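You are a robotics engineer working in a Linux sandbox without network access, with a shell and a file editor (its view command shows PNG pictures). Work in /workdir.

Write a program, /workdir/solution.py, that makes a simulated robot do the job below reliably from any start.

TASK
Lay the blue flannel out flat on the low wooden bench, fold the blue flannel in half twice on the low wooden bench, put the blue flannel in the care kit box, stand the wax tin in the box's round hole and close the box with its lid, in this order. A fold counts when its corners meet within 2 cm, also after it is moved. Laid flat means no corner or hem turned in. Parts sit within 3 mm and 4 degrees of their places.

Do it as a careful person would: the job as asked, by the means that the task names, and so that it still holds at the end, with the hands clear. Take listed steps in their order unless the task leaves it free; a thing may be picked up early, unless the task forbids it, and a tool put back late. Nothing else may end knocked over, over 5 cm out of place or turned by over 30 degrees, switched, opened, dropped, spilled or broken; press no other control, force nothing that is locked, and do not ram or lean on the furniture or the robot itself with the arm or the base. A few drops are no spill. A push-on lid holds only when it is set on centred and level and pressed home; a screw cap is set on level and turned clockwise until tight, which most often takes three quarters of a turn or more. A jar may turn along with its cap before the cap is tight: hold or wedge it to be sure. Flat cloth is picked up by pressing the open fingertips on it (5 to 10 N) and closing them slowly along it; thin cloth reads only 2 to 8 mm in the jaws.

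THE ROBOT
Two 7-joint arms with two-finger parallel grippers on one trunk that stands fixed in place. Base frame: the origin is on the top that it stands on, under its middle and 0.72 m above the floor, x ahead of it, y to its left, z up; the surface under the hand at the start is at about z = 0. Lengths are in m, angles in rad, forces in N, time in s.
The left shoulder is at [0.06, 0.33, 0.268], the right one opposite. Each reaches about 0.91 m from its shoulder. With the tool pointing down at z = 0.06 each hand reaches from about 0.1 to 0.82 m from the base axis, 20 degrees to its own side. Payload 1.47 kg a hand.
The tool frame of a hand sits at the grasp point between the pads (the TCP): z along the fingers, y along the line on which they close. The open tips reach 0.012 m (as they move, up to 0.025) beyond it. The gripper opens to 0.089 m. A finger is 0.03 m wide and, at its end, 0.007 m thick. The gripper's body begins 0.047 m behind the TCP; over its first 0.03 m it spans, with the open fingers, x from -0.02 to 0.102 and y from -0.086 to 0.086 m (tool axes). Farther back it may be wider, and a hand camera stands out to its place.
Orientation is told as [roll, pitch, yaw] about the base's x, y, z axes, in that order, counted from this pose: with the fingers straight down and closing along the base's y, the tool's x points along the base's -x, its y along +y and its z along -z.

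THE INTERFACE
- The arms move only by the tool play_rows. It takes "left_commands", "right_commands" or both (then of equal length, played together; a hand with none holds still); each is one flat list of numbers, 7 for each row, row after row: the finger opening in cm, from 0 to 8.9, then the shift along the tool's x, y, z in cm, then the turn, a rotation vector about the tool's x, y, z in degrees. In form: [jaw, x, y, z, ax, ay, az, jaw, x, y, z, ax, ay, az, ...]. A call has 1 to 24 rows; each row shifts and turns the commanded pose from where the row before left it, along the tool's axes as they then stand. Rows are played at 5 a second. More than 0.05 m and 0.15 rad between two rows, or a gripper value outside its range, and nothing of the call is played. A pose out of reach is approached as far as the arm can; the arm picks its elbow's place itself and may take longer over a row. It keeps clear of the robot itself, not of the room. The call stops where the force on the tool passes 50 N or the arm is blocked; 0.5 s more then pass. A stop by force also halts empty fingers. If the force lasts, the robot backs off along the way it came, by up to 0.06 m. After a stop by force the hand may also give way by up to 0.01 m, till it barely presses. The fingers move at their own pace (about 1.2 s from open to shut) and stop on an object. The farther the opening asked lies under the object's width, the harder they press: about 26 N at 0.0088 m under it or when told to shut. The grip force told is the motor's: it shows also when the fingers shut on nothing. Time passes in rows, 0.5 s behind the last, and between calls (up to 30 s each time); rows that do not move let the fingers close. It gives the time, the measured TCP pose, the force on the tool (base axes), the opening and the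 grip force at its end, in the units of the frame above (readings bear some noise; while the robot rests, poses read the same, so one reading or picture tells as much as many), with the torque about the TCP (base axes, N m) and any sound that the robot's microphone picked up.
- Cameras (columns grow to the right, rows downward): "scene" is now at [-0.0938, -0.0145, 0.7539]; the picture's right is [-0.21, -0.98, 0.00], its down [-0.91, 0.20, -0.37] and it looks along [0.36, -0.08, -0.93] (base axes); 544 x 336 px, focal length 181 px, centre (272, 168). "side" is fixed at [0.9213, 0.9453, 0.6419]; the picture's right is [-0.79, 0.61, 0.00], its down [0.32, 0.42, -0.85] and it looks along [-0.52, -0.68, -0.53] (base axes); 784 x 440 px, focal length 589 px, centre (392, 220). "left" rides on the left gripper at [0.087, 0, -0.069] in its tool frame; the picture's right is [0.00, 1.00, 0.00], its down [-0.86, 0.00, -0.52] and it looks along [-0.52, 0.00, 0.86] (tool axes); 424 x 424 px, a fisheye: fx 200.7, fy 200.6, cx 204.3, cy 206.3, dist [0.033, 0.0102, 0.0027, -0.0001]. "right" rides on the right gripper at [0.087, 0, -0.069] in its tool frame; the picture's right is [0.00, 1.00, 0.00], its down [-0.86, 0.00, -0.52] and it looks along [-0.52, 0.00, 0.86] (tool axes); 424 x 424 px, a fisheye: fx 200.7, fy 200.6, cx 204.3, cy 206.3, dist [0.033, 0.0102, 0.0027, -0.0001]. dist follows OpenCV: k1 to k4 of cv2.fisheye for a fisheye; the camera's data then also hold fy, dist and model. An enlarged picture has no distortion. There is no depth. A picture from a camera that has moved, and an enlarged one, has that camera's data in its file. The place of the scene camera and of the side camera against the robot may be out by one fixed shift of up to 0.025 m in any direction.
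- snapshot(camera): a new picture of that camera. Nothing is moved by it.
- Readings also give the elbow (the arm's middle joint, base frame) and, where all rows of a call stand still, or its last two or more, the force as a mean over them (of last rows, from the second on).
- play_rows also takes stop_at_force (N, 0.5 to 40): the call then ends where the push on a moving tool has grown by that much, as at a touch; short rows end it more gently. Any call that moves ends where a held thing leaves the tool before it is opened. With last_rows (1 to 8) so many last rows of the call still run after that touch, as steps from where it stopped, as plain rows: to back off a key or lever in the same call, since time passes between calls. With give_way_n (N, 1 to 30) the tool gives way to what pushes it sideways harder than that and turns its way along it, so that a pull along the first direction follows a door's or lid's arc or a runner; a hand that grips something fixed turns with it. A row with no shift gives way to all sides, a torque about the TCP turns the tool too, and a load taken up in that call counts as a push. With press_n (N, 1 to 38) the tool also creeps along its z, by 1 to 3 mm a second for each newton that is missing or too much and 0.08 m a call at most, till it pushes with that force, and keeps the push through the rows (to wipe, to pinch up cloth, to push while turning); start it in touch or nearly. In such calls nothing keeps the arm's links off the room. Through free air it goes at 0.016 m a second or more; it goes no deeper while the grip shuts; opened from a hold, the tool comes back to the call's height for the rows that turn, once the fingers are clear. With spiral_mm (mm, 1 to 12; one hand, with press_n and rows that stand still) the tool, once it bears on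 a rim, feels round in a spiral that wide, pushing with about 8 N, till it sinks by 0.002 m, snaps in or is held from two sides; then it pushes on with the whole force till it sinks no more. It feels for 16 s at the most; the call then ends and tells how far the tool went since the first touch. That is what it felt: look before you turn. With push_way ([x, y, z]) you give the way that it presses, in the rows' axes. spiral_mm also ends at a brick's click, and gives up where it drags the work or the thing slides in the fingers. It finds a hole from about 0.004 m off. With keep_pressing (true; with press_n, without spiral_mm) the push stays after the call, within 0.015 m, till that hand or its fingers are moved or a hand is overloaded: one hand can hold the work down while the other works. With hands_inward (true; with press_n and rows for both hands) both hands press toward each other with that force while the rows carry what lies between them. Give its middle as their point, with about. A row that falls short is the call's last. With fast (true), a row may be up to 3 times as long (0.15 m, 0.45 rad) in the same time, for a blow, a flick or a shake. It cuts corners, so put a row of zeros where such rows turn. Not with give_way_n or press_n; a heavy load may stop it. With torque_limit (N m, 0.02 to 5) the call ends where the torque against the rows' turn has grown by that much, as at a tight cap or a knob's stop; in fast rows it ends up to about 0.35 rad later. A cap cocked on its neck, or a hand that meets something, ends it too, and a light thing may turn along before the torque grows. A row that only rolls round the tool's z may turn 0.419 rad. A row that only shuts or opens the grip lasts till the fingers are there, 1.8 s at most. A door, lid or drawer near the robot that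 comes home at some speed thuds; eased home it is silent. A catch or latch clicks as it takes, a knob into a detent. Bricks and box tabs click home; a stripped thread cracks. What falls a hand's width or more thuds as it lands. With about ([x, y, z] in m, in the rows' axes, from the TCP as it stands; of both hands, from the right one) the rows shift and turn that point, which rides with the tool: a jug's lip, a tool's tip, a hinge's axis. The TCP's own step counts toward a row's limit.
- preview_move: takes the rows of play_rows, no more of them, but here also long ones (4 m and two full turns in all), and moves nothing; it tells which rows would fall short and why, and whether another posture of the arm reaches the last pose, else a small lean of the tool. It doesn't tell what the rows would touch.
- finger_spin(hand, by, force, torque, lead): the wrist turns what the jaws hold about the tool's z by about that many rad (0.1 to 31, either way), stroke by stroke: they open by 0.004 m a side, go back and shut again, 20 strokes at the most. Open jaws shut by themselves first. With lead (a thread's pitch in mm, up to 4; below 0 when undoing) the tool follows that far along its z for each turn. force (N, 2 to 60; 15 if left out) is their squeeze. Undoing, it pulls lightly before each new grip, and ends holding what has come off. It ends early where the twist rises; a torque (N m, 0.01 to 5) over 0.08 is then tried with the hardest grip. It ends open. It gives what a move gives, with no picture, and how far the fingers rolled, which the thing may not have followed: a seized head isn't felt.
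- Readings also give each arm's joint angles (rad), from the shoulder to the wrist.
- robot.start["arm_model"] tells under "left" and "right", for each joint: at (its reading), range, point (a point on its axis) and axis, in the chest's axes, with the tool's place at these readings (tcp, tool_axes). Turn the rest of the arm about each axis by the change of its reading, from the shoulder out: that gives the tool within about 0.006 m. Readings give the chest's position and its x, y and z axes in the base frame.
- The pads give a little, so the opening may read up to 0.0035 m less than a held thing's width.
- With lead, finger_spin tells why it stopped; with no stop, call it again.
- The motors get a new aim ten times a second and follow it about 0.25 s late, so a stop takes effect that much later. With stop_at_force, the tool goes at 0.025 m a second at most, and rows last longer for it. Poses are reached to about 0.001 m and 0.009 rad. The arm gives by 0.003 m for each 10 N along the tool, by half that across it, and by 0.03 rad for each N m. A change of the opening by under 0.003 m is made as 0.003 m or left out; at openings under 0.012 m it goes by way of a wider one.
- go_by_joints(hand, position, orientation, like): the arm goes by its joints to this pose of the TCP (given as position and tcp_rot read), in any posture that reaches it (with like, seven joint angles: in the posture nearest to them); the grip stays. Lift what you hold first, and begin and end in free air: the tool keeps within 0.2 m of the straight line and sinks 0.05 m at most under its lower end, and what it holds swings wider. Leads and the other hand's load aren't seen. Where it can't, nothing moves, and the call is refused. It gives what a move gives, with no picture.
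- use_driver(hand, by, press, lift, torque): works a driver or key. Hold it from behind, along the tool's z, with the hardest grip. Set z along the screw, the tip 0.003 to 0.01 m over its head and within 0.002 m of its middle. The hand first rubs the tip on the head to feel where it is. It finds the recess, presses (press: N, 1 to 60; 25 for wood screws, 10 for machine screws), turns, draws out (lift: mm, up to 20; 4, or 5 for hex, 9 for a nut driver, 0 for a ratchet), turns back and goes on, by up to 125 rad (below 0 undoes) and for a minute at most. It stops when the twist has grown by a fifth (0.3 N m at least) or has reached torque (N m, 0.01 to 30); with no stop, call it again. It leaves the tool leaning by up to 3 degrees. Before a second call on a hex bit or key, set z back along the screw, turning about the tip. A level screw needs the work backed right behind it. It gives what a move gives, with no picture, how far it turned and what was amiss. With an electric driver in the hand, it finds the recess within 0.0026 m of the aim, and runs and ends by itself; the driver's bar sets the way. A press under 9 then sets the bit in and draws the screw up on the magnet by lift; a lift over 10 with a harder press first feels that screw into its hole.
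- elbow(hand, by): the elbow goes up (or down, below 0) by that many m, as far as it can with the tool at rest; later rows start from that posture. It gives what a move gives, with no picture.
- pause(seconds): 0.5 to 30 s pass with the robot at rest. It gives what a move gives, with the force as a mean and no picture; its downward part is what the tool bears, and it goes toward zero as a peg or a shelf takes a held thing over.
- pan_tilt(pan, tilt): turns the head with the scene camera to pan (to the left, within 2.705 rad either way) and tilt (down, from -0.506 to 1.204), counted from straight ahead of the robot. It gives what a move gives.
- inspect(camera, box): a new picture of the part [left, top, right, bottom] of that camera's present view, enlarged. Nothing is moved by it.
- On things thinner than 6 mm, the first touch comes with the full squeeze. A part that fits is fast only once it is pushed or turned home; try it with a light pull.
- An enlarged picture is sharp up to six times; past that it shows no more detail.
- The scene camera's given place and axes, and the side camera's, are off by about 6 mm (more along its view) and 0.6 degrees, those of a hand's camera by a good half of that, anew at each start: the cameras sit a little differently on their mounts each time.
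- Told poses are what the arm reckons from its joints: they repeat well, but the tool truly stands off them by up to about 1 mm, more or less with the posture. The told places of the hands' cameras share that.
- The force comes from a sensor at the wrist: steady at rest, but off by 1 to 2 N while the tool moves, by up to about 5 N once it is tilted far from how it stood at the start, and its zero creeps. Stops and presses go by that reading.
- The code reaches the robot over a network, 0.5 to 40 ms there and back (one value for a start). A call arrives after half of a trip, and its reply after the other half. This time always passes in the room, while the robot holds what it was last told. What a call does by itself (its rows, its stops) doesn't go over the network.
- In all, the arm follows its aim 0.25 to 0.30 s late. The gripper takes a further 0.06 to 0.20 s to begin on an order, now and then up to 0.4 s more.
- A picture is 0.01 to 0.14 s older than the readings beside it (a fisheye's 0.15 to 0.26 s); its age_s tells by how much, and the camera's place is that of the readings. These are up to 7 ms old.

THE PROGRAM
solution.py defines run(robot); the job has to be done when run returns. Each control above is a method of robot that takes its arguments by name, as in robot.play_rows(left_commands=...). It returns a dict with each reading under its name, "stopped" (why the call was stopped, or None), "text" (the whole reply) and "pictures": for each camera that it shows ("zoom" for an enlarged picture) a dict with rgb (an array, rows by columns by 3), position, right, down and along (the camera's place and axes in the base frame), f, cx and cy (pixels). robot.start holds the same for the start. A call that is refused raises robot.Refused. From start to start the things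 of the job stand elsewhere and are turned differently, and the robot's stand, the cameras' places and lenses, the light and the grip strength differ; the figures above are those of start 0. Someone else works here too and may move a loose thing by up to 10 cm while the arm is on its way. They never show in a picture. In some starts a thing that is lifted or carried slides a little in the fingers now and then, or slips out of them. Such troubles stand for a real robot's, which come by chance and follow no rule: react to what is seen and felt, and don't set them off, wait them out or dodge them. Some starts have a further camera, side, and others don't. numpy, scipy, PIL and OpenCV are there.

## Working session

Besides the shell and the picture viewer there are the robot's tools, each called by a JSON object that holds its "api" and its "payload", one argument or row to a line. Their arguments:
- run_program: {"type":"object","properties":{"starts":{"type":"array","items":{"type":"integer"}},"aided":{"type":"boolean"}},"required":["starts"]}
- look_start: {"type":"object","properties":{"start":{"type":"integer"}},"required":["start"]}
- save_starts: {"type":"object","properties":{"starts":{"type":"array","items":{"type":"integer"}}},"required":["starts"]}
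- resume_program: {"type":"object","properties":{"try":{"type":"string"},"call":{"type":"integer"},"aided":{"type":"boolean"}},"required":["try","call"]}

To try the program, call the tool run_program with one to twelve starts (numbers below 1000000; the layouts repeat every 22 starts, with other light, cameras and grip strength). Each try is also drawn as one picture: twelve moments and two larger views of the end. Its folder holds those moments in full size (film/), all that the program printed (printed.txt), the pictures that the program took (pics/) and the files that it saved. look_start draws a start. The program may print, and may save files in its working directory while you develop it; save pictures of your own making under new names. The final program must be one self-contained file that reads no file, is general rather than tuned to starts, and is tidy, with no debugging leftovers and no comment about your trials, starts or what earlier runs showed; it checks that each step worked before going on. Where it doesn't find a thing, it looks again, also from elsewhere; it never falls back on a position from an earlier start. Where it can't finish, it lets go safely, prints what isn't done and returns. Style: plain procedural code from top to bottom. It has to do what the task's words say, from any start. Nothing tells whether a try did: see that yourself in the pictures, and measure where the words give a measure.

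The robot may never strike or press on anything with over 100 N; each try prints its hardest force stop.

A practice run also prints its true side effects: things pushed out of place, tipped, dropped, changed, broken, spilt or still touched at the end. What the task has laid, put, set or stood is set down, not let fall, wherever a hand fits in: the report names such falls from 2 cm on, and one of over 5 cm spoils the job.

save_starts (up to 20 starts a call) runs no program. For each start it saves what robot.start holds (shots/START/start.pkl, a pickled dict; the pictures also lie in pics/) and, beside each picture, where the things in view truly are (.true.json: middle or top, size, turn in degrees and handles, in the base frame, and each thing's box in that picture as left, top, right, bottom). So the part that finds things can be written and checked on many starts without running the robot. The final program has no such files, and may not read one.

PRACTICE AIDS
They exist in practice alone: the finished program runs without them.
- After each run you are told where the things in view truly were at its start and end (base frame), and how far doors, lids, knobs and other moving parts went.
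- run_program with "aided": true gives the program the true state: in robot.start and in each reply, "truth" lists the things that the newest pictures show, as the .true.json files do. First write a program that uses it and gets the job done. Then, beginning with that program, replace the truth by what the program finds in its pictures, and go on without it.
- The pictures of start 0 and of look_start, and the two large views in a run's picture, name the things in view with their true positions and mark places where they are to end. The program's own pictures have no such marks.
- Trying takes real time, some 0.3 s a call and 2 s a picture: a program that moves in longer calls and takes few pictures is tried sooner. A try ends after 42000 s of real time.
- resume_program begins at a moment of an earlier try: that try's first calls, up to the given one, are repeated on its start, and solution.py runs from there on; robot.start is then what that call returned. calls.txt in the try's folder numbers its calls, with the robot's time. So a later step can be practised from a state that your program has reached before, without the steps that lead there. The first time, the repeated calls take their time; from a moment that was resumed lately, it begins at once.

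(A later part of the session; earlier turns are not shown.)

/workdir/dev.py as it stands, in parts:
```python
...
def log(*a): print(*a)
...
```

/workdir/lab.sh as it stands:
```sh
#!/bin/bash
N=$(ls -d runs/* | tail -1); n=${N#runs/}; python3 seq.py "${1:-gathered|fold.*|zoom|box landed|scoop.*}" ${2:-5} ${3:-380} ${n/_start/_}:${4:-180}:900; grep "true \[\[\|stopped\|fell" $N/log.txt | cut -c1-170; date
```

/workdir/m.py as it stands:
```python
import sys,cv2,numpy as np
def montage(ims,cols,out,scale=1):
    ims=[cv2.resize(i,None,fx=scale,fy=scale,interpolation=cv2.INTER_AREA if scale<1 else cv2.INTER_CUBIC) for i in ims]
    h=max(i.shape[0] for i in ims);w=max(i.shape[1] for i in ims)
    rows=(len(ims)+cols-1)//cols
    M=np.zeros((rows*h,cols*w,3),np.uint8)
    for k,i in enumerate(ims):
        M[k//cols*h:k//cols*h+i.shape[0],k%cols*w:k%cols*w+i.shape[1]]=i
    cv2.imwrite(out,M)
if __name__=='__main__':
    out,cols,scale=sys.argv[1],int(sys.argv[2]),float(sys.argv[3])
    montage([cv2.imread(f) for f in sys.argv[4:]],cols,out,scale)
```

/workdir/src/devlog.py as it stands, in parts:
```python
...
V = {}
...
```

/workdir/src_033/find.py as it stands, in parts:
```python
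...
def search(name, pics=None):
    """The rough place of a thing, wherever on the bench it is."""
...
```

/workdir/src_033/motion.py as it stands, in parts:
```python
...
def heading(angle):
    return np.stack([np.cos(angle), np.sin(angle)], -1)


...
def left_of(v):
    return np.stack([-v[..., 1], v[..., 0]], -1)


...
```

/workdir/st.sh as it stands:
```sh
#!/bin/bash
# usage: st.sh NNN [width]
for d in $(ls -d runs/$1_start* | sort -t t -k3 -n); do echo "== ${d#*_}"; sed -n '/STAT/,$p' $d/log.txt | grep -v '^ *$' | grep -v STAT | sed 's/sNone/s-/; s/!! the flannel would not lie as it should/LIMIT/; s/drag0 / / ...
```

{"api": "run_program", "payload": {
  "starts": [0,1,2,3,4,5,6,7,8,9,10,11],
  "aided": true
}}

```text
start 0: the program ran to its end; ended at 343 s after 207 calls; force stops 0; side effects: none; picture: runs/037_start0/film.png
truly, at the start (base frame, m): blue flannel middle [0.418, 0.038, 0.019], its own corners [[0.378, -0.034, 0.003], [0.475, 0.015, 0.002], [0.465, 0.14, 0.003], [0.331, 0.003, 0.003]], 28% lying open; low wooden bench top [0.297, 0.099, 0.0], turned 45.0 degrees; care kit box inside top [0.711, 0.159, 0.005], turned 45.0 degrees; red wax tin middle [0.146, -0.088, 0.016], turned 47.0 degrees; maple box lid middle [0.263, -0.256, 0.018], turned 51.0 degrees; care kit box middle [0.686, 0.184, 0.022], turned 45.0 degrees
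truly, at the end (base frame, m): blue flannel middle [0.355, 0.112, 0.001], its own corners [[0.363, -0.098, 0.004], [0.562, 0.122, 0.004], [0.344, 0.322, 0.001], [0.155, 0.096, 0.001]], 99% lying open; low wooden bench top [0.297, 0.099, 0.0], turned 45.0 degrees; care kit box inside top [0.711, 0.159, 0.005], turned 45.0 degrees; red wax tin middle [0.146, -0.088, 0.016], turned 47.0 degrees; maple box lid middle [0.263, -0.256, 0.018], turned 51.0 degrees
k 0
real 2940

start 1: the program ran to its end; ended at 399 s after 252 calls; force stops 0; side effects: none; picture: runs/037_start1/film.png
truly, at the start (base frame, m): blue flannel middle [0.445, 0.057, 0.017], its own corners [[0.433, -0.042, 0.017], [0.512, 0.041, 0.001], [0.443, 0.183, 0.001], [0.349, 0.013, 0.002]], 29% lying open; low wooden bench top [0.297, 0.17, 0.0], turned 45.0 degrees; care kit box inside top [0.711, 0.23, 0.005], turned 45.0 degrees; red wax tin middle [0.124, -0.018, 0.016], turned 48.0 degrees; maple box lid middle [0.24, -0.173, 0.018], turned -57.0 degrees
truly, at the end (base frame, m): blue flannel middle [0.355, 0.222, 0.009], its own corners [[0.323, 0.233, 0.001], [0.371, 0.344, 0.001], [0.399, 0.361, 0.001], [0.192, 0.157, 0.001]], 46% lying open; low wooden bench top [0.297, 0.17, 0.0], turned 45.0 degrees; care kit box inside top [0.711, 0.23, 0.005], turned 45.0 degrees; red wax tin middle [0.124, -0.018, 0.016], turned 48.0 degrees; maple box lid middle [0.24, -0.173, 0.018], turned -57.0 degrees; care kit box middle [0.686, 0.254, 0.022], turned 45.0 degrees
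k 1
real 3209

start 2: the program ran to its end; ended at 380 s after 245 calls; force stops 0; side effects: none; picture: runs/037_start2/film.png
truly, at the start (base frame, m): blue flannel middle [0.432, 0.044, 0.019], its own corners [[0.438, -0.043, 0.002], [0.503, 0.033, 0.002], [0.438, 0.136, 0.011], [0.352, -0.022, 0.003]], 28% lying open; low wooden bench top [0.297, 0.17, 0.0], turned 45.0 degrees; care kit box inside top [0.711, 0.23, 0.005], turned 45.0 degrees; red wax tin middle [0.129, -0.005, 0.016], turned 31.0 degrees; maple box lid middle [0.242, -0.192, 0.018], turned -38.0 degrees; care kit box middle [0.686, 0.254, 0.022], turned 45.0 degrees
truly, at the end (base frame, m): blue flannel middle [0.447, 0.131, 0.008], its own corners [[0.472, -0.063, 0.001], [0.348, 0.169, 0.022], [0.37, 0.263, 0.014], [0.61, 0.179, 0.029]], 68% lying open; low wooden bench top [0.297, 0.17, 0.0], turned 45.0 degrees; care kit box inside top [0.711, 0.23, 0.005], turned 45.0 degrees; red wax tin middle [0.129, -0.005, 0.016], turned 31.0 degrees; maple box lid middle [0.242, -0.192, 0.018], turned -38.0 degrees; care kit box middle [0.686, 0.254, 0.022], turned 45.0 degrees
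k 2
real 3408

start 3: the program ran to its end; ended at 460 s after 271 calls; force stops 0; side effects: none; picture: runs/037_start3/film.png
truly, at the start (base frame, m): blue flannel middle [0.4, 0.069, 0.018], its own corners [[0.364, 0.0, 0.001], [0.463, 0.044, 0.002], [0.459, 0.157, 0.008], [0.289, 0.061, 0.003]], 29% lying open; low wooden bench top [0.297, 0.17, 0.0], turned 45.0 degrees; care kit box inside top [0.711, 0.23, 0.005], turned 45.0 degrees; red wax tin middle [0.145, -0.007, 0.016], turned 48.0 degrees; maple box lid middle [0.27, -0.169, 0.018], turned 124.0 degrees
truly, at the end (base frame, m): blue flannel middle [0.324, 0.204, 0.009], its own corners [[0.444, 0.143, 0.002], [0.237, 0.137, 0.001], [0.335, 0.131, 0.002], [0.396, 0.349, 0.019]], 40% lying open; low wooden bench top [0.297, 0.17, 0.0], turned 45.0 degrees; care kit box inside top [0.711, 0.23, 0.005], turned 45.0 degrees; red wax tin middle [0.145, -0.007, 0.016], turned 48.0 degrees; maple box lid middle [0.27, -0.169, 0.018], turned 124.0 degrees; care kit box middle [0.686, 0.255, 0.022], turned 45.0 degrees
k 3
real 3490

start 4: the program ran to its end; ended at 340 s after 216 calls; force stops 0; side effects: none; picture: runs/037_start4/film.png
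truly, at the start (base frame, m): blue flannel middle [0.422, 0.048, 0.018], its own corners [[0.391, -0.03, 0.001], [0.489, 0.018, 0.002], [0.463, 0.152, 0.001], [0.304, 0.021, 0.003]], 30% lying open; low wooden bench top [0.297, 0.17, 0.0], turned 45.0 degrees; care kit box inside top [0.711, 0.23, 0.005], turned 45.0 degrees; red wax tin middle [0.112, -0.02, 0.016], turned 52.0 degrees; maple box lid middle [0.215, -0.185, 0.018], turned 138.0 degrees
truly, at the end (base frame, m): blue flannel middle [0.693, 0.239, 0.01], its own corners [[0.594, 0.234, 0.009], [0.593, 0.249, 0.012], [0.594, 0.254, 0.011], [0.607, 0.249, 0.013]], 25% lying open; low wooden bench top [0.297, 0.17, 0.0], turned 45.0 degrees; care kit box inside top [0.708, 0.23, 0.005], turned 45.0 degrees; red wax tin middle [0.612, 0.325, 0.021], turned 19.0 degrees; maple box lid middle [0.684, 0.255, 0.056], turned -134.0 degrees; care kit box middle [0.683, 0.255, 0.022], turned 45.0 degrees
k 4
real 2453

start 5: the program ran to its end; ended at 396 s after 258 calls; force stops 0; side effects: none; picture: runs/037_start5/film.png
truly, at the start (base frame, m): blue flannel middle [0.444, -0.025, 0.018], its own corners [[0.41, -0.104, 0.007], [0.509, -0.055, 0.002], [0.454, 0.104, 0.001], [0.348, -0.061, 0.003]], 28% lying open; low wooden bench top [0.262, 0.134, 0.0], turned 45.0 degrees; care kit box inside top [0.675, 0.194, 0.005], turned 45.0 degrees; red wax tin middle [0.093, -0.043, 0.016], turned 56.0 degrees; maple box lid middle [0.226, -0.195, 0.018], turned -42.0 degrees; care kit box middle [0.651, 0.219, 0.022], turned 45.0 degrees
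truly, at the end (base frame, m): blue flannel middle [0.676, 0.208, 0.01], its own corners [[0.587, 0.219, 0.011], [0.569, 0.206, 0.011], [0.568, 0.207, 0.007], [0.591, 0.212, 0.016]], 27% lying open; low wooden bench top [0.262, 0.134, 0.0], turned 45.0 degrees; care kit box inside top [0.676, 0.195, 0.005], turned 45.0 degrees; red wax tin middle [0.457, 0.287, 0.016], turned 20.0 degrees; maple box lid middle [0.226, -0.195, 0.018], turned -42.0 degrees; care kit box middle [0.651, 0.219, 0.022], turned 45.0 degrees
k 5
real 2826

start 6: the program ran to its end; ended at 360 s after 234 calls; force stops 0; side effects: none; picture: runs/037_start6/film.png
truly, at the start (base frame, m): blue flannel middle [0.403, 0.004, 0.016], its own corners [[0.372, -0.074, 0.001], [0.463, -0.011, 0.002], [0.434, 0.118, 0.001], [0.284, -0.06, 0.001]], 35% lying open; low wooden bench top [0.332, 0.134, 0.0], turned 45.0 degrees; care kit box inside top [0.746, 0.194, 0.005], turned 45.0 degrees; red wax tin middle [0.157, -0.056, 0.016], turned 46.0 degrees; maple box lid middle [0.31, -0.206, 0.019], turned 157.0 degrees
truly, at the end (base frame, m): blue flannel middle [0.422, 0.118, 0.002], its own corners [[0.262, 0.083, 0.002], [0.502, 0.258, 0.004], [0.5, 0.263, 0.006], [0.261, 0.086, 0.002]], 51% lying open; low wooden bench top [0.332, 0.134, 0.0], turned 45.0 degrees; care kit box inside top [0.746, 0.194, 0.005], turned 45.0 degrees; red wax tin middle [0.157, -0.056, 0.016], turned 46.0 degrees; maple box lid middle [0.31, -0.206, 0.018], turned 157.0 degrees
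k 6
real 2679

start 7: the program ran to its end; ended at 362 s after 225 calls; force stops 0; side effects: none; picture: runs/037_start7/film.png
truly, at the start (base frame, m): blue flannel middle [0.428, 0.034, 0.019], its own corners [[0.406, -0.042, 0.001], [0.485, 0.033, 0.002], [0.453, 0.134, 0.003], [0.337, -0.018, 0.003]], 28% lying open; low wooden bench top [0.297, 0.17, 0.0], turned 45.0 degrees; care kit box inside top [0.711, 0.23, 0.005], turned 45.0 degrees; red wax tin middle [0.124, -0.022, 0.016], turned 55.0 degrees; maple box lid middle [0.24, -0.205, 0.018], turned 54.0 degrees; care kit box middle [0.686, 0.254, 0.022], turned 45.0 degrees
truly, at the end (base frame, m): blue flannel middle [0.457, -0.033, 0.006], its own corners [[0.634, 0.065, 0.015], [0.4, -0.081, 0.001], [0.332, -0.051, 0.001], [0.457, -0.141, 0.009]], 43% lying open; low wooden bench top [0.297, 0.17, 0.0], turned 45.0 degrees; care kit box inside top [0.711, 0.23, 0.005], turned 45.0 degrees; red wax tin middle [0.124, -0.022, 0.016], turned 55.0 degrees; maple box lid middle [0.24, -0.205, 0.018], turned 54.0 degrees; care kit box middle [0.686, 0.254, 0.022], turned 45.0 degrees
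k 7
real 3069

start 8: the program ran to its end; ended at 340 s after 211 calls; force stops 0; side effects: none; picture: runs/037_start8/film.png
truly, at the start (base frame, m): blue flannel middle [0.428, 0.118, 0.017], its own corners [[0.395, 0.039, 0.005], [0.496, 0.082, 0.002], [0.485, 0.217, 0.001], [0.314, 0.088, 0.004]], 33% lying open; low wooden bench top [0.297, 0.17, 0.0], turned 45.0 degrees; care kit box inside top [0.711, 0.23, 0.005], turned 45.0 degrees; red wax tin middle [0.125, -0.038, 0.016], turned 53.0 degrees; maple box lid middle [0.244, -0.195, 0.018], turned -40.0 degrees; care kit box middle [0.686, 0.254, 0.022], turned 45.0 degrees
truly, at the end (base frame, m): blue flannel middle [0.374, 0.15, 0.002], its own corners [[0.369, -0.059, 0.001], [0.577, 0.15, 0.004], [0.386, 0.353, 0.001], [0.18, 0.154, 0.014]], 98% lying open; low wooden bench top [0.297, 0.17, 0.0], turned 45.0 degrees; care kit box inside top [0.711, 0.23, 0.005], turned 45.0 degrees; red wax tin middle [0.125, -0.038, 0.016], turned 53.0 degrees; maple box lid middle [0.244, -0.195, 0.018], turned -40.0 degrees; care kit box middle [0.686, 0.254, 0.022], turned 45.0 degrees
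k 8
real 2936

start 9: the program ran to its end; ended at 405 s after 282 calls; force stops 0; side effects: none; picture: runs/037_start9/film.png
truly, at the start (base frame, m): blue flannel middle [0.452, 0.018, 0.017], its own corners [[0.446, -0.073, 0.01], [0.518, 0.008, 0.001], [0.46, 0.121, 0.001], [0.353, -0.056, 0.002]], 30% lying open; low wooden bench top [0.297, 0.17, 0.0], turned 45.0 degrees; care kit box inside top [0.711, 0.23, 0.005], turned 45.0 degrees; red wax tin middle [0.13, -0.007, 0.016], turned 59.0 degrees; maple box lid middle [0.264, -0.189, 0.018], turned -18.0 degrees; care kit box middle [0.686, 0.254, 0.022], turned 45.0 degrees
truly, at the end (base frame, m): blue flannel middle [0.489, 0.071, 0.002], its own corners [[0.281, 0.066, 0.002], [0.488, -0.13, 0.001], [0.689, 0.073, 0.018], [0.492, 0.274, 0.002]], 97% lying open; low wooden bench top [0.297, 0.17, 0.0], turned 45.0 degrees; care kit box inside top [0.711, 0.23, 0.005], turned 45.0 degrees; red wax tin middle [0.13, -0.007, 0.016], turned 59.0 degrees; maple box lid middle [0.264, -0.189, 0.018], turned -18.0 degrees; care kit box middle [0.686, 0.254, 0.022], turned 45.0 degrees
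k 9
real 3650

start 10: the program ran to its end; ended at 533 s after 333 calls; force stops 0; side effects: none; picture: runs/037_start10/film.png
truly, at the start (base frame, m): blue flannel middle [0.425, 0.058, 0.017], its own corners [[0.41, -0.025, 0.001], [0.492, 0.045, 0.002], [0.458, 0.158, 0.017], [0.316, -0.005, 0.004]], 32% lying open; low wooden bench top [0.297, 0.099, 0.0], turned 45.0 degrees; care kit box inside top [0.711, 0.159, 0.005], turned 45.0 degrees; red wax tin middle [0.132, -0.084, 0.016], turned 35.0 degrees; maple box lid middle [0.3, -0.265, 0.018], turned 140.0 degrees; care kit box middle [0.686, 0.184, 0.022], turned 45.0 degrees
truly, at the end (base frame, m): blue flannel middle [0.71, 0.162, 0.01], its own corners [[0.606, 0.149, 0.01], [0.611, 0.162, 0.008], [0.609, 0.164, 0.006], [0.618, 0.161, 0.012]], 26% lying open; low wooden bench top [0.297, 0.099, 0.0], turned 45.0 degrees; care kit box inside top [0.711, 0.157, 0.005], turned 45.0 degrees; red wax tin middle [0.616, 0.252, 0.021], turned 24.0 degrees; maple box lid middle [0.497, -0.011, 0.018], turned -134.0 degrees
k 10
real 3580

start 11: the program ran to its end; ended at 431 s after 266 calls; force stops 0; side effects: none; picture: runs/037_start11/film.png
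truly, at the start (base frame, m): blue flannel middle [0.455, 0.08, 0.018], its own corners [[0.439, -0.001, 0.006], [0.512, 0.077, 0.001], [0.465, 0.193, 0.001], [0.364, 0.019, 0.004]], 30% lying open; low wooden bench top [0.297, 0.17, 0.0], turned 45.0 degrees; care kit box inside top [0.711, 0.23, 0.005], turned 45.0 degrees; red wax tin middle [0.124, -0.026, 0.016], turned 47.0 degrees; maple box lid middle [0.26, -0.179, 0.018], turned 114.0 degrees; care kit box middle [0.686, 0.254, 0.022], turned 45.0 degrees
truly, at the end (base frame, m): blue flannel middle [0.71, 0.234, 0.009], its own corners [[0.617, 0.245, 0.01], [0.607, 0.22, 0.013], [0.602, 0.226, 0.01], [0.628, 0.259, 0.012]], 28% lying open; low wooden bench top [0.297, 0.17, 0.0], turned 45.0 degrees; care kit box inside top [0.711, 0.229, 0.005], turned 45.0 degrees; red wax tin middle [0.616, 0.325, 0.021], turned -66.0 degrees; maple box lid middle [0.687, 0.254, 0.056], turned -135.0 degrees; care kit box middle [0.686, 0.254, 0.022], turned 45.0 degrees
k 11
real 2982
```

```bash
cd /workdir && ./st.sh 037 260
```

```text
== start0
 29s s- a0.29 [ 60 109] o0.28 z56: (l2* r3) l8.3 r2.9 span258 
 92s s- a0.95 D31/31 [265 280 289 294] o0.93 z18: hem272 lx:45/rx:45 
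 113s s0 a1.00 D20/13 [289 290 291 296] o0.99 z10: hem290 l3:16/rx:34 
 133s s0 a1.00 D10/2 [288 290 296 297] o0.99 z6: way-63 turn-15 tip0.35 l2.9/r2.9 sym-131,-124,132,127 l2.9/r2.9 
 178s s1 a0.52 [6 8] o0.51 z12: hem l way5 turn-22 tip0.55 
   g60 l11.2/r2.9 sym126,-130,-133,117 
   g70 l10.9/r9.9 sym118,-119,-123,109 
   g80 l10.9/r11.5 sym113,-115,-119,104 !! the fingers got a poor bite 
 254s s- a0.50 [6 8] o0.50 z16: (l1* r0) l2.9 r2.9 span280 
 325s s- a0.98 D10/9 [279 281 294 294] o0.98 z16: hem277 lx:42/rx:42 LIMIT
== start1
 32s s- a0.30 [102 116] o0.29 z60: (l2* r3)drag21 l2.6 r2.6 span270 
 90s s- a0.97 D22/20 [279 281 288 293] o0.95 z15: hem278 lx:41/rx:41 
 111s s0 a1.00 D20/15 [281 293 295 297] o0.97 z15: hem306 lx:25/rx:25 
 130s s0 a1.01 D12/12 [292 294 296 297] o0.99 z7: diag 13 in45 pull5.9 
 150s s0 a1.02 D2/3 [296 297 297 298] o0.98 z7: way-52 turn-7 tip0.35 l3.2/r2.9 sym-132,-134,128,131 l2.9/r2.9 
 191s s1 a0.52 [3 4] o0.52 z7: hem l way0 turn-38 tip0.55 
   g70 l10.2/r12.2 sym113,-122,-124,111 
   g80 l10.9/r12.2 sym111,-120,-120,106 
   g60 l11.2/r4.5 sym122,-127,-128,117 !! the fingers got a poor bite 
 273s s- a0.50 [2 6] o0.50 z16: (lx* rx) l11.5 r10.2 span285 
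 332s s1 a0.51 [ 4 13] o0.52 z12: (l2* r0) l3.5 r2.9 span275 LIMIT
== start2
 32s s- a0.28 [ 89 100] o0.28 z64: (l2 r3*) r1.8 
 74s s- a0.29 [ 72 103] o0.29 z55: (l2* r3)drag38 l2.8 r7.7 slip (lx* r1) r2.4 span238 
 182s s- a0.75 [191 227 255 267] o0.74 z37: (l2* r1) l2.8 r3.5 span238 
 240s s- a0.77 [186 236 254 256] o0.74 z30: (l3* rx) l2.4 r8.4 span220 
 296s s- a0.67 [154 170 243 263] o0.65 z40: (l2* rx)drag80 l2.8 (lx* r3) refused r2.8 slip !! the left hand fell short LIMIT
== start3
 29s s- a0.30 [ 97 108] o0.29 z58: (l2* r3) l1.9 r3.2 span220 
 97s s- a0.84 D37/35 [252 254 264 293] o0.82 z30: hem265 lx:49/rx:49 
 119s s- a0.95 D25/11 [265 279 287 294] o0.92 z30: hem294 lx:31/rx:31 
 139s s0 a1.00 D26/13 [282 286 288 292] o0.97 z19: diag 1x in45 pull7.8 
 164s s0 a1.02 D17/5 [286 286 291 295] o0.98 z18: way-48 turn0 tip0.35 l10.8/r2.9 sym-133,-132,120,123 !! the fingers got a poor bite 
 215s s- a0.97 D14/6 [265 282 285 292] o0.94 z16: hem269 lx:47/r1:8 
 234s s0 a1.00 D24/10 [287 288 288 291] o0.97 z18: diag 1x in45 pull6.9 
 258s s0 a1.01 D22/8 [286 289 291 294] o0.98 z17: diag 1x in45 pull5.9 
 284s s0 a1.01 D14/1 [286 289 290 294] o0.98 z17: way-46 turn7 tip0.35 l2.9/r2.9 sym-132,-121,114,123 l2.9/r2.9 
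 324s s1 a0.51 [25 34] o0.49 z19: hem l way-4 turn-45 tip0.55 
   g60 l10.8/r10.0 sym126,-102,-133,105 
   g70 l4.0/r4.8 sym118,-96,-125,95 l4.0/r4.3 
 376s s- a0.29 [40] o0.28 z23: (l2* rx)drag198 l1.9 (lx* rx) r3.2 span275 LIMIT
== start4
 29s s- a0.30 [101 109] o0.30 z57: (l2* r3) l2.3 r2.3 span275 
 87s s- a0.98 D11/15 [268 285 288 292] o0.97 z18: hem275 lx:43/rx:43 refused 
 109s s- a1.00 D7/4 [280 292 292 297] o0.99 z12: hem294 lx:32/rx:32 
 128s s0 a1.01 D3/1 [290 292 292 294] o1.00 z11: way-55 turn-7 tip0.35 l2.9/r2.9 sym-131,-130,126,127 l2.9/r2.9 
 168s s1 a0.52 [3 4] o0.51 z10: hem l way12 turn-22 tip0.55 
   g70 l4.9/r6.7 sym124,-115,-117,116 l4.3/r6.7 
 214s s2 a0.27 [28] o0.27 z28: l10.7 l10.4 l8.7 
 241s s2 a0.26 [21] o0.26 z34: @243
 l51.9 held x1.4 z-13.0 s0.73/1.00 touch8.9 spiral0.0 top36.2 tin off1.0 @292
 lid z11.1 t0.9 l24.1 held x1.5 z1.2 a-0.2 s0.97 touch0.5 lid z48.7 t0.3 top47.4 pressed47.4 @338
== start5
 31s s- a0.28 [ 76 111] o0.28 z54: (l2* r3) l2.9 r2.9 span264 
 101s s- a0.96 D21/21 [270 282 286 289] o0.95 z16: hem274 lx:44/rx:44 
 121s s- a0.99 D9/10 [280 289 292 296] o0.99 z17: hem294 l1:31/r0:9 
 140s s0 a1.00 D10/16 [289 291 291 299] o0.99 z12: diag 13 in45 pull9.9 
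 163s s0 a0.98 D-12/-8 [287 291 292 295] o0.98 z12: diag 20 in45 pull8.0 
 182s s0 a1.00 D1/4 [293 293 294 298] o1.00 z8: way-52 turn0 tip0.35 l2.9/r2.9 sym-132,-133,127,127 l2.9/r2.9 
 221s s1 a0.51 [4 7] o0.51 z9: hem l way15 turn-22 tip0.55 
   g80 l4.8/r4.8 sym106,-117,-113,105 l4.8/r4.5 
 257s s2 a0.27 [19] o0.27 z25: l3.5 l3.5 l3.5 
 285s s2 a0.27 [25] o0.27 z34: @287
 l51.2 !! stopped in row 20 (left hand): the held thing left the tool;  !! stopped in row 3 (left hand): the force on the tool changed by as much as was asked;  !! stopped in row 3 (left hand): the force on the tool changed by as much as was asked;  !! stopped
 @393
== start6
 28s s- a0.35 [ 89 111] o0.35 z52: (l2* rx)drag189 l2.7 (lx* r3) r2.5 span258 
 103s s- a0.96 D21/21 [278 288 289 293] o0.97 z22: hem278 lx:41/rx:41 
 121s s0 a0.98 D26/22 [284 288 294 294] o0.97 z12: hem302 lx:27/r3:12 
 140s s0 a0.99 D24/18 [286 292 293 293] o0.98 z7: diag 13 in45 pull12.7 
 159s s- a0.97 D-3/-11 [289 291 291 292] o0.98 z7: hem291 l1:1/r0:33 
 176s s- a0.98 D2/-7 [290 291 293 295] o0.97 z7: hem291 lx:33/r1:6 
 196s s- a0.98 D4/-5 [291 291 293 293] o0.97 z8: hem291 l1:3/r0:33 
 216s s- a0.99 D3/-4 [289 291 293 296] o0.99 z7: (l1* r0) l2.5 r2.7 span275 
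 280s s- a0.98 D9/4 [285 286 294 295] o0.98 z10: hem282 lx:39/rx:19 
 300s s0 a0.99 D3/-5 [285 291 294 297] o0.98 z8: hem291 l3:33/rx:26 
 320s s0 a1.00 D4/3 [285 296 296 298] o0.99 z7: way-53 turn-15 tip0.35 l4.0/r2.7 sym-131,-129,126,131 l2.5/r2.7 LIMIT
== start7
 28s s- a0.28 [ 73 106] o0.28 z55: (l2* r3) l3.6 r2.6 span270 
 99s s- a0.92 D-1/-12 [241 289 291 291] o0.90 z28: hem247 lx:60/rx:60 
 123s s0 a1.00 D25/20 [289 289 292 292] o0.98 z10: hem302 lx:27/rx:27 
 141s s0 a1.00 D21/17 [290 291 293 298] o0.99 z7: diag 13 in45 pull12.6 
 161s s0 a0.99 D-8/-12 [288 290 294 298] o0.98 z7: diag 20 in45 pull10.4 
 179s s0 a1.01 D10/5 [291 295 295 296] o1.00 z9: way-55 turn-15 tip0.35 l2.3/r2.6 sym-132,-129,130,129 l2.3/r2.6 
 220s s1 a0.53 [3 7] o0.52 z10: hem l way13 turn-22 tip0.55 
   g70 l4.0/r4.3 sym117,-127,-132,106 l4.0/r4.0 
 254s s2 a0.28 [20] o0.27 z21: l4.0 l3.6 l3.6 
 281s s- a0.28 [38] o0.28 z25: shake l2.0 
 309s s- a0.40 [75 82] o0.39 z37: (lx* r3) l9.6 r2.6 span250 LIMIT
== start8
 30s s- a0.33 [ 95 110] o0.33 z54: (l2* r3) l3.6 r3.2 span258 
 100s s- a0.89 [233 275 286 294] o0.89 z24: hem239 lx:65/rx:57 
 122s s0 a0.99 D29/15 [281 291 291 292] o0.98 z13: hem292 lx:0/rx:33 
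 141s s- a0.99 D31/17 [281 288 291 295] o0.98 z13: hem290 lx:34/rx:34 
 161s s0 a1.00 D21/5 [282 290 291 294] o0.99 z13: way-53 turn-7 tip0.35 l3.2/r2.7 sym-131,-128,128,125 l2.7/r2.7 
 204s s1 a0.51 [ 7 24] o0.51 z15: hem l way15 turn-22 tip0.55 
   g80 l10.8/r6.8 sym113,-116,-119,95 
   g60 l10.4/r6.0 sym125,-125,-127,107 
   g70 l12.4/r12.4 sym122,-118,-121,102 !! the fingers got a poor bite 
 286s s- a0.49 [ 5 25] o0.49 z17: (l2* r0) l2.7 r2.7 span280 LIMIT
== start9
 29s s- a0.30 [ 95 109] o0.30 z62: (l2* r3) l0.0 
 65s s- a0.30 [100 109] o0.29 z55: (l2* r3) l2.3 r3.5 slip (l2* r1) r3.5 span238 
 176s s- a0.56 [ 67 169 231 254] o0.55 z28: (l2* rx) l2.0 r6.7 span270 
 244s s- a0.69 [102 214 230 263] o0.67 z36: (lx r3*)drag310 r2.9 !! no second corner can be taken 
 324s s- a0.85 [224 235 281 291] o0.84 z42: (l2* rx)drag69 l2.9 (lx* r1) r2.9 span264 LIMIT
== start10
 29s s- a0.32 [ 96 108] o0.32 z53: (lx r0*)drag13 r6.8 l6.4 span238 
 94s s- a0.42 [ 57 123 233 258] o0.42 z37: (l2* r3) l2.7 r2.7 span275 
 161s s- a0.96 D11/4 [274 275 290 293] o0.94 z15: hem273 lx:44/rx:44 
 182s s- a0.98 D15/16 [279 291 292 294] o0.98 z14: hem280 lx:40/r3:3 
 209s s- a0.98 D10/9 [286 291 294 296] o0.98 z8: hem286 lx:37/rx:37 
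 229s s- a0.99 D10/5 [291 294 294 296] o0.98 z10: hem291 l1:15/r0:33 
 249s s0 a0.99 D10/6 [293 293 295 295] o0.99 z6: diag 13 in45 pull5.3 
 268s s0 a1.00 D6/3 [293 293 293 296] o1.00 z7: way-60 turn-15 tip0.35 l2.7/r2.7 sym-132,-132,129,127 l2.7/r2.7 
 309s s1 a0.51 [4 6] o0.51 z14: hem l way7 turn-22 tip0.55 
   g70 l4.8/r4.4 sym123,-116,-119,115 l4.8/r4.0 
 352s s2 a0.28 [26] o0.27 z16: l4.0 l4.0 l4.0 
 381s s2 a0.26 [16] o0.26 z29: @382
 l51.6 held x0.7 z-13.0 s1.00/0.99 touch8.7 spiral-0.7 top36.2 tin off0.8 @425
 lid z11.3 t0.9 l24.0 held x0.0 z-0.0 a0.0 s0.00 !! the lid has slid in the fingers lid z10.8 t0.5 l24.0 held x0.0 z-0.0 a0.0 s0.00 !! the lid has slid in the fingers lid z10.9 t0.4 l24.0 held x0.0 z-0.0 a0.0 s0.00 !! the lid has slid in the fingers lid z11.0 
== start11
 30s s- a0.30 [ 78 107] o0.30 z55: (l2* r3) l2.5 r2.5 span258 
 86s s- a0.95 D21/20 [269 285 289 293] o0.94 z21: hem272 lx:45/rx:45 
 104s s- a0.99 D10/3 [282 291 293 295] o0.99 z10: hem294 l1:7/r0:32 
 125s s- a0.99 D10/2 [286 291 292 293] o0.99 z9: hem284 lx:37/r1:5 
 146s s0 a0.98 D18/12 [289 290 291 293] o0.98 z11: diag 13 in45 pull7.4 
 170s s0 a0.99 D5/-2 [290 292 293 293] o0.99 z9: way-63 turn-15 tip0.35 l2.7/r2.7 sym-130,-128,130,128 l2.7/r2.7 
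 210s s1 a0.51 [ 5 11] o0.51 z15: hem l way12 turn-15 tip0.55 
   g80 l7.5/r10.5 sym106,-120,-122,99 
   g60 l11.5/r4.0 sym123,-133,-135,113 
   g70 l4.0/r11.5 sym116,-126,-130,103 l4.0/r11.5 
 287s s2 a0.27 [29] o0.28 z25: l6.5 l3.5 l3.5 
 313s s2 a0.28 [45] o0.28 z28: @315
 l52.0 held x9.9 z-13.0 s1.25/0.96 !! the tin has slid in the fingers l51.2 held x-1.4 z-13.0 s0.97/1.00 touch0.4 top35.9 tin off1.0 @381
 lid z11.5 t0.5 l24.0 held x2.3 z-0.6 a-0.2 s0.97 touch0.5 lid z48.4 t0.5 top46.9 pressed46.9 @430
```

```bash
cd /workdir && cat > f2err.py <<'EOF'
# signed corner places after second folds: f2err.py NNN...
exec(open('/workdir/dev.py').read())
import re,ast
for r in sys.argv[1:]:
 for d in sorted(glob.glob(f'runs/{r}_start*'),key=lambda d:int(d.split('start')[1])):
    prev=None; way=None; V=''
    for l in open(d+'/log.txt'):
        if "'bias2'" in l: V=re.search(r"'bias2': [\d.]+",l)[0]
        m=re.search(r'landing \[.*\] way (-?\d+)',l)
        if m: way=heading(np.radians(float(m[1])))
        if 'shape' in l: shape=l.split('shape')[1].strip()
        m=re.search(r'(seen \w+|fold landed|box landed|scoop lifted) true (\[\[.*\]\])',l)
        if not m: continue
        oc=np.array(ast.literal_eval(m[2]))
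        if np.linalg.norm(oc[:,None]-oc[None],axis=-1).max()<.07 and way is not None:
            q=oc[:,:2]-oc[:,:2].mean(0)
            w=way if oc[:,0].mean()<.55 else heading(np.pi/4)
            print(d[5:],V[9:],l[1:7],m[1][:11].ljust(11),' '.join('%d:(%3.0f %3.0f z%2.0f)'%(k,-1000*q[k]@w,1000*q[k]@left_of(w),1000*oc[k,2]) for k in range(4)),'max %.0f'%(1000*np.linalg.norm(oc[:,None]-oc[None],axis=-1).max()), shape[-32:] if 'seen' in m[1] else '')
EOF
python3 f2err.py 036 037; python3 folderr.py 037; cat seq.py
```

```text
036_start4   204.8 fold landed 0:( 12  -5 z 1) 1:( -3  -1 z 4) 2:( -8   6 z 3) 3:( -0  -0 z 7) max 23 
036_start4   215.2 seen 2      0:( 12  -6 z 1) 1:( -4  -0 z 4) 2:( -9   6 z 4) 3:(  0  -0 z 7) max 24 629] rect 0.162 0.162 gap 0.0120
037_start3 0.005  365.8 fold landed 0:(  2  -4 z 6) 1:( 13   1 z 3) 2:(  7   8 z 1) 3:(-22  -5 z23) max 40 
037_start3 0.005  376.5 seen None   0:(  1  -3 z 6) 1:( 13   1 z 3) 2:(  7   8 z 1) 3:(-21  -6 z23) max 40 656] rect 0.160 0.167 gap 0.0063
037_start4 0.002  203.7 fold landed 0:( 14  -5 z 1) 1:( -2   1 z 5) 2:(-12   6 z 4) 3:( -0  -1 z 9) max 28 
037_start4 0.002  214.1 seen 2      0:( 14  -5 z 1) 1:( -2   1 z 5) 2:(-12   6 z 4) 3:(  0  -1 z 8) max 28 629] rect 0.158 0.162 gap 0.0083
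037_start4 0.002  229.2 scoop lifte 0:( 14  -6 z 3) 1:( -2   0 z 6) 2:(-10   6 z 4) 3:( -3   0 z 8) max 27 
037_start4 0.002  234.6 box landed  0:( 11  -6 z 9) 1:(  2   5 z12) 2:( -3   8 z11) 3:(-10  -7 z13) max 22 
037_start4 0.002  240.6 seen 2      0:( 11  -6 z 9) 1:(  1   4 z12) 2:( -3   7 z11) 3:( -9  -5 z13) max 21 606] rect 0.155 0.159 gap 0.0101
037_start5 0.005  246.8 fold landed 0:( -3  -3 z 6) 1:(  9   4 z 4) 2:( -1   9 z 4) 3:( -5  -9 z11) max 20 
037_start5 0.005  256.7 seen 2      0:( -3  -3 z 6) 1:(  9   4 z 5) 2:( -1   9 z 4) 3:( -5  -9 z11) max 19 583] rect 0.156 0.161 gap 0.0106
037_start5 0.005  273.3 scoop lifte 0:( -6  -3 z 6) 1:(  9   5 z 5) 2:(  4   7 z 3) 3:( -7  -9 z11) max 23 
037_start5 0.005  278.1 box landed  0:(-12  -1 z10) 1:( 11   4 z11) 2:( 11   4 z 7) 3:(-10  -8 z15) max 26 
037_start5 0.005  284.8 seen 2      0:(-11  -0 z11) 1:( 10   3 z11) 2:( 10   5 z 7) 3:( -9  -8 z15) max 25 624] rect 0.155 0.162 gap 0.0043
037_start7 0.005  244.9 fold landed 0:(  2  -7 z 4) 1:(  8   1 z 3) 2:(  3   6 z 1) 3:(-13   0 z 7) max 21 
037_start7 0.005  254.3 seen 2      0:(  3  -7 z 5) 1:(  7   1 z 3) 2:(  3   6 z 1) 3:(-12   0 z 7) max 20 601] rect 0.157 0.161 gap 0.0066
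037_start7 0.005  268.1 scoop lifte 0:( -2  -5 z 4) 1:( 12   1 z 3) 2:(  9   6 z 1) 3:(-20  -2 z 7) max 33 
037_start7 0.005  273.4 box landed  0:( -7  -4 z 9) 1:( 16  -0 z 8) 2:( 14   5 z 6) 3:(-23  -1 z13) max 39 
037_start7 0.005  281.1 seen None   0:( -8  -4 z 9) 1:( 16   0 z 8) 2:( 14   4 z 6) 3:(-22  -1 z12) max 38 657] rect 0.153 0.166 gap 0.0035
037_start10 0.002  343.1 fold landed 0:( 12  -6 z 1) 1:( -3   1 z 2) 2:( -9   7 z 2) 3:( -0  -2 z 7) max 26 
037_start10 0.002  352.2 seen 2      0:( 13  -6 z 1) 1:( -3   1 z 2) 2:( -9   7 z 2) 3:( -0  -2 z 7) max 26 632] rect 0.158 0.162 gap 0.0110
037_start10 0.002  369.3 scoop lifte 0:( 14  -6 z 1) 1:( -2   1 z 3) 2:( -8   8 z 3) 3:( -3  -3 z 7) max 26 
037_start10 0.002  374.6 box landed  0:( 10  -4 z10) 1:( -2   2 z 8) 2:( -2   5 z 6) 3:( -6  -3 z13) max 17 
037_start10 0.002  380.7 seen 2      0:( 10  -4 z10) 1:( -2   2 z 8) 2:( -2   5 z 6) 3:( -6  -3 z12) max 16 624] rect 0.151 0.160 gap 0.0075
037_start11 0.005  276.7 fold landed 0:(  2  -1 z 6) 1:( 10  -6 z 5) 2:(  6   2 z 3) 3:(-18   5 z 6) max 30 
037_start11 0.005  287.4 seen 2      0:(  2  -1 z 6) 1:(  9  -7 z 5) 2:(  6   3 z 3) 3:(-17   6 z 6) max 29 614] rect 0.156 0.160 gap 0.0052
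037_start11 0.005  301.1 scoop lifte 0:( -3   1 z 5) 1:( 15  -7 z 6) 2:( 11   1 z 3) 3:(-23   5 z 7) max 40 
037_start11 0.005  306.3 box landed  0:( -8   2 z10) 1:( 17  -8 z14) 2:( 16   1 z10) 3:(-25   5 z12) max 44 
037_start11 0.005  312.6 seen 2      0:( -8   2 z10) 1:( 18  -8 z13) 2:( 16   1 z10) 3:(-26   4 z12) max 45 614] rect 0.155 0.162 gap 0.0026
start0  178.1 top beyond bottom [2, 6] outward [-5, 6] z [(1, 1), (3, 1)] flat z [3 2 2 1]
start1  190.8 top beyond bottom [2, 2] outward [-3, 3] z [(3, 1), (2, 1)] flat z [1 2 1 2]
start3  323.6 top beyond bottom [-2, -7] outward [-18, 30] z [(19, 2), (14, 1)] flat z [ 1  2  3 17]
start4  168.5 top beyond bottom [0, -1] outward [-4, 3] z [(3, 1), (2, 1)] flat z [1 2 1 2]
start5  221.1 top beyond bottom [-3, 1] outward [-2, -2] z [(7, 1), (4, 1)] flat z [2 2 2 5]
start7  219.6 top beyond bottom [0, 4] outward [-1, 5] z [(4, 1), (3, 1)] flat z [3 2 3 2]
start8  204.0 top beyond bottom [-7, 5] outward [-18, 4] z [(15, 1), (2, 1)] flat z [ 1  2  1 13]
start10  308.7 top beyond bottom [0, 1] outward [-4, 5] z [(3, 1), (2, 1)] flat z [1 2 1 1]
start11  209.7 top beyond bottom [1, 11] outward [-4, 3] z [(4, 1), (3, 1)] flat z [1 2 1 3]
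"""seq.py rundir t0 t1 tagregex cols height : montage of pictures in a time window"""
exec(open('/workdir/dev.py').read())
import re
ims=[]
for spec in sys.argv[4:]:
    d,t0,t1=spec.split(':'); d='runs/'+d.replace('_','_start')
    for e in events(d):
        if float(t0)<=e['clock']<=float(t1) and re.fullmatch(sys.argv[1],e['tag']):
            im=cv2.imread(e['file']); im=(255*(im/255.)**0.55).astype(np.uint8) if e['tag']=='gathered' else im; H=int(sys.argv[3])
            if e['camera']=='side' and im.shape[1]>im.shape[0]*1.4: c=(im.shape[1]-int(im.shape[0]*1.4))//2; im=im[:,c:im.shape[1]-c]
            im=cv2.resize(im,(int(im.shape[1]*H/im.shape[0]),H),interpolation=cv2.INTER_AREA); ims.append(label(im,'%s %.0f %s'%(d[14:],e['clock'],e['tag'])))
n=int(sys.argv[2]); rows=[np.hstack(ims[k:k+n]) for k in range(0,len(ims),n)]; W=max(r.shape[1] for r in rows)
cv2.imwrite('/tmp/a.png',np.vstack([np.pad(r,((0,0),(0,W-r.shape[1]),(0,0))) for r in rows])); print(len(ims))
```

```bash
cd /workdir && cat src/l4.py; grep -h "bite\|true" runs/034_start4/log.txt | cut -c1-220; python3 f2err.py 033 032 031 030 029 028 | grep -v "scoop lifte\|fold landed" | cut -c1-150
```

```text
def scoop_track(grip, inward):
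    jaws = list(np.arange(grip[6], 0.0125, -0.005)) + [0.0, 0.0]
    shut = [0.0] + [grip[6] - max(jaw, 0.007) for jaw in jaws[:-1]]
    return [changed(grip, xy=grip[:2] + inward * by / 2, jaw=jaw) for jaw, by in zip(jaws, shut)]


def fold_scooped(view):
    crease, hem = (edge_toward(view, sign * AT["creases"][0])[0] for sign in (1, -1))
    middle, across = (crease + hem) / 2, unit(hem - crease)
    hem_hand = "left" if second_room(middle, across) > second_room(middle, -across) else "right"
    ends = {hem_hand: hem, other(hem_hand): crease}
    outs = {hem_hand: across, other(hem_hand): -across}
    grips = side_by_side(ends, unit(ends["left"] - ends["right"]))
    thick, tip, hang = 0.0034, 0.55, (SIDE - 0.045) / 2
    landing = ((hang + 0.08, hang + 0.029, 0), (hang - 0.01, hang - 0.015, 0.3 * tip), (0.025, 0.019 + thick, tip), (0, 0.008 + thick, tip))
    middle, way, turn = landing_place(grips, landing, before_box)
    pivot, crease, paths = (grips["left"][:2] + grips["right"][:2]) / 2, middle + CREASE * way, {}
    scoopers = HANDS if V["both"] else [hem_hand]
    for hand, grip in grips.items():
        out = outs[hand]
        if hand in scoopers:
            point = ends[hand] - V["s0"] * spun(way, -turn)
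            grip = pose(ends[hand] - (V["inside"] - 0.002) * out, 0.012, angle_of(out) + np.pi / 2, 0, V["lean"] * out)
            first = pose(point - (V["inside"] - 0.012) / 2 * out, 0.01, angle_of(out) + np.pi / 2, V["inside"] + 0.012, 0.05 * out)
            tips = V["pitch"]
        else:
            first, tips = grip, [t for _, _, t in landing]
        down = [tipped(changed(carried(grip, pivot, crease - behind * way, turn), z=z, jaw=0), way, t) for (behind, z, _), t in zip(landing, tips)]
        top = changed(grip, z=down[0][2], jaw=0)
        paths[hand] = np.array([first, top, carried(top, pivot, (pivot + crease - landing[0][0] * way) / 2, turn / 2)] + down)
    check_paths = {hand: np.vstack([changed(path[0], toward=0.45 * outs[hand]) if V["both"] and hand != hem_hand else path[0], path[1:]]) for hand, path in paths.items()}
    chosen = best_turns(check_paths)
    if chosen is None:
        raise Trouble("the hands have no room to fold")
    paths = {hand: turned(paths[hand], chosen[hand][0, 3] - paths[hand][0, 3]) for hand in HANDS}
    log("fold paths", paths, way_gap(chosen["left"], chosen["right"]))
    STAT.append("way%.0f turn%.0f" % (np.degrees(angle_of(way)), np.degrees(turn)))
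    first, second = other(hem_hand), hem_hand
    if V["both"]:
        travel({first: changed(paths[first][0], z=0.1), second: changed(paths[second][0], z=0.1, xy=paths[second][0][:2] + 0.07 * across)})
        scoop(first, paths[first][0], across)
        must(move({first: changed(measured(first), z=0.004, toward=-0.45 * across)}))
        scoop(second, paths[second][0], -across)
    else:
        travel({hand: changed(path[0], z=0.1) for hand, path in paths.items()})
        for hand in (first, second) if V["crease first"] else (second, first):
            scoop(hand, paths[hand][0], -across) if hand == second else gather({hand: paths[hand][0]})
    note_gather({hand: path[0] for hand, path in paths.items()}, hem_hand)
    spy("fold pinched", np.r_[pivot, 0.02], 0.15)
    AT["flannel"], AT["creases"] = middle, [spun(AT["creases"][0], turn), way]
    must(move({hand: path[1:4] for hand, path in paths.items()}, step=0.025, rest=2))
    note_bite(paths)
    TAG[0] = "gathered"; picture(hem_hand, (110, 150, 310, 350))
    spy("fold top", np.mean([path[3][:3] for path in paths.values()], 0) - [0, 0, 0.08], 0.18)
    must(move({hand: path[4:] for hand, path in paths.items()}, step=0.02))
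    spy("fold landed", np.r_[middle, 0.01], 0.15)
    leave = {}
    for hand in HANDS:
        toward, ahead = (spun(outs[hand], turn), V["inside"] + 0.005) if hand in scoopers else (way, 0.035)
        p = changed(measured(hand), jaw=0.016)
        closing = tool_axes(p)[:, 1]
        p[:3] -= 0.004 * closing * np.sign(closing[:2] @ toward)
        away = changed(p, xy=p[:2] + ahead * toward, z=p[2] + 0.004, jaw=0.03)
        leave[hand] = [p, away, leaned(hand, changed(away, z=0.1, toward=(0, 0)))]
    must(move({hand: path[0] for hand, path in leave.items()}, rest=2))
    must(move({hand: path[1:] for hand, path in leave.items()}, step=[0.008, 0.03]))
    spy("fold left", np.r_[middle, 0.01], 0.15)


def run(robot):
    restore(robot)
    V.update({"both": 0, "crease first": 1, "s0": 0.02, "inside": 0.03, "lean": 0.1, "pitch": (0, 0, 0, 0), "box": 0})
    V.update(XVAR)
    try:
        view = see_flannel(0.33)
        fold_scooped(view)
        if type(robot).__name__ == "Mock": robot.cloth = rectangle(AT["flannel"], angle_of(AT["creases"][0]), (0.148, 0.148))
        view = see_flannel(0.26); cloth_stat(folds_shown(view), view)
        if V["box"]:
            into_box(view)
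            view = see_flannel(0.26); cloth_stat(folds_shown(view), view)
    except Trouble as e:
        note_trouble(e); free_hands()
    log("STAT", *STAT)
    print(*STAT, "real", round(time.time() - T0))
[ 196.3  1235] bite right [ 0.4386  0.0519  0.0046 -4.0523  0.1972  0.1618  0.    ] F [-1.0, -1.4, 8.4] w 0.0041 11.4 q [0.56, 0.524, 0.154, 1.969, 0.288, 0.674, 1.377]
[ 204.7  1410] bite left [ 0.3616  0.121   0.0014 -2.4781 -0.0445 -0.0373  0.    ] F [-1.4, 1.5, 8.2] w 0.0075 10.7 q [0.028, 0.089, 0.552, 2.677, -0.091, 0.335, 1.323]
[ 204.7  1414] fold pinched true [[0.25, 0.054, 0.001], [0.474, 0.23, 0.001], [0.481, 0.235, 0.002], [0.255, 0.06, 0.002]] 0.02 0.45
[ 208.7  1490] bite left [ 0.2743  0.0579  0.1513 -3.0069 -0.0994 -0.0114  0.    ] F [-0.1, -2.1, -0.1] w 0.0072 9.3 q [0.33, -0.489, 0.522, 2.62, 0.38, 0.908, 0.716]
[ 208.7  1490] bite right [ 0.2891 -0.0468  0.1502 -4.5793  0.2499  0.0404  0.    ] F [-0.2, 2.0, 0.5] w 0.0041 10.4 q [0.574, -0.414, 0.204, 2.642, 0.408, 0.801, 1.934]
[ 208.7  1493] fold top true [[0.244, 0.102, 0.056], [0.295, 0.087, 0.035], [0.31, 0.086, 0.027], [0.234, 0.102, 0.08]] 0.165 0.13
[ 212.4  1565] fold landed true [[0.345, 0.101, 0.001], [0.387, 0.117, 0.007], [0.386, 0.12, 0.006], [0.36, 0.106, 0.002]] 0.025 0.27
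[ 216.1  1617] fold left true [[0.341, 0.099, 0.001], [0.383, 0.118, 0.007], [0.383, 0.121, 0.006], [0.354, 0.104, 0.004]] 0.021 0.28
[ 222.6  1644] seen None true [[0.341, 0.099, 0.001], [0.383, 0.118, 0.007], [0.383, 0.121, 0.006], [0.354, 0.104, 0.004]] 0.28 0.021
033_start6   257.8 seen 2      0:(  6   3 z 7) 1:(  4  -6 z 5) 2:( -5   0 z 4) 3:( -5   3 z 9) max 13 59 ] rect 0.153 0.160 gap 0.0030
033_start6   280.4 box landed  0:(  7   2 z13) 1:(  2  -2 z10) 2:( -1   4 z10) 3:( -8  -3 z14) max 16 
033_start6   287.6 seen 2      0:(  6   2 z13) 1:(  3  -3 z10) 2:( -1   4 z10) 3:( -8  -2 z14) max 15 533] rect 0.149 0.154 gap 0.0025Traceback (most recent call last):
  File "/workdir/f2err.py", line 7, in <module>
    for l in open(d+'/log.txt'):
             ~~~~^^^^^^^^^^^^^^
FileNotFoundError: [Errno 2] No such file or directory: 'runs/031_start4/log.txt'
```

```bash
cd /workdir && ./lab.sh; python3 seq.py '.*' 4 300 034_4:170:400
```

```text
2
[  28.9   111] seen None true [[0.446, -0.073, 0.01], [0.518, 0.008, 0.001], [0.46, 0.121, 0.001], [0.353, -0.056, 0.002]] 0.3 0.062
[  65.0   379] seen None true [[0.446, -0.073, 0.009], [0.52, 0.006, 0.001], [0.452, 0.116, 0.012], [0.35, -0.047, 0.002]] 0.29 0.055
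[ 116.5   926] stopped stopped in row 8 (right hand): the held thing left the tool; the commanded pose is now the measured one
[ 161.7  1603] taut true [[0.213, 0.137, 0.131], [0.23, 0.161, 0.204], [0.409, 0.318, 0.272], [0.408, 0.324, 0.118]] 0.299 0.19
[ 175.6  1743] seen None true [[0.388, -0.02, 0.001], [0.454, -0.034, 0.001], [0.687, 0.068, 0.005], [0.555, 0.174, 0.004]] 0.55 0.028
[ 225.7  2212] taut true [[0.226, 0.105, 0.119], [0.237, 0.152, 0.205], [0.426, 0.343, 0.283], [0.326, 0.271, 0.023]] 0.296 0.15
[ 244.1  2376] seen None true [[0.352, -0.026, 0.001], [0.452, -0.048, 0.002], [0.677, 0.088, 0.008], [0.414, 0.179, 0.003]] 0.67 0.036
[ 323.8  2990] seen None true [[0.227, -0.036, 0.001], [0.46, -0.007, 0.001], [0.352, 0.263, 0.008], [0.097, 0.146, 0.001]] 0.84 0.042
[ 391.8  3572] taut true [[0.215, 0.133, 0.01], [0.22, 0.135, 0.275], [0.419, 0.336, 0.294], [0.423, 0.337, 0.01]] 0.294 0.07
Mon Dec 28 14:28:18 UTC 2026
10
```

```bash
cd /workdir && python3 seq.py 'gathered|fold.*' 4 260 034_4:190:400 037_4:185:205 037_10:320:345
```

```text
14
```

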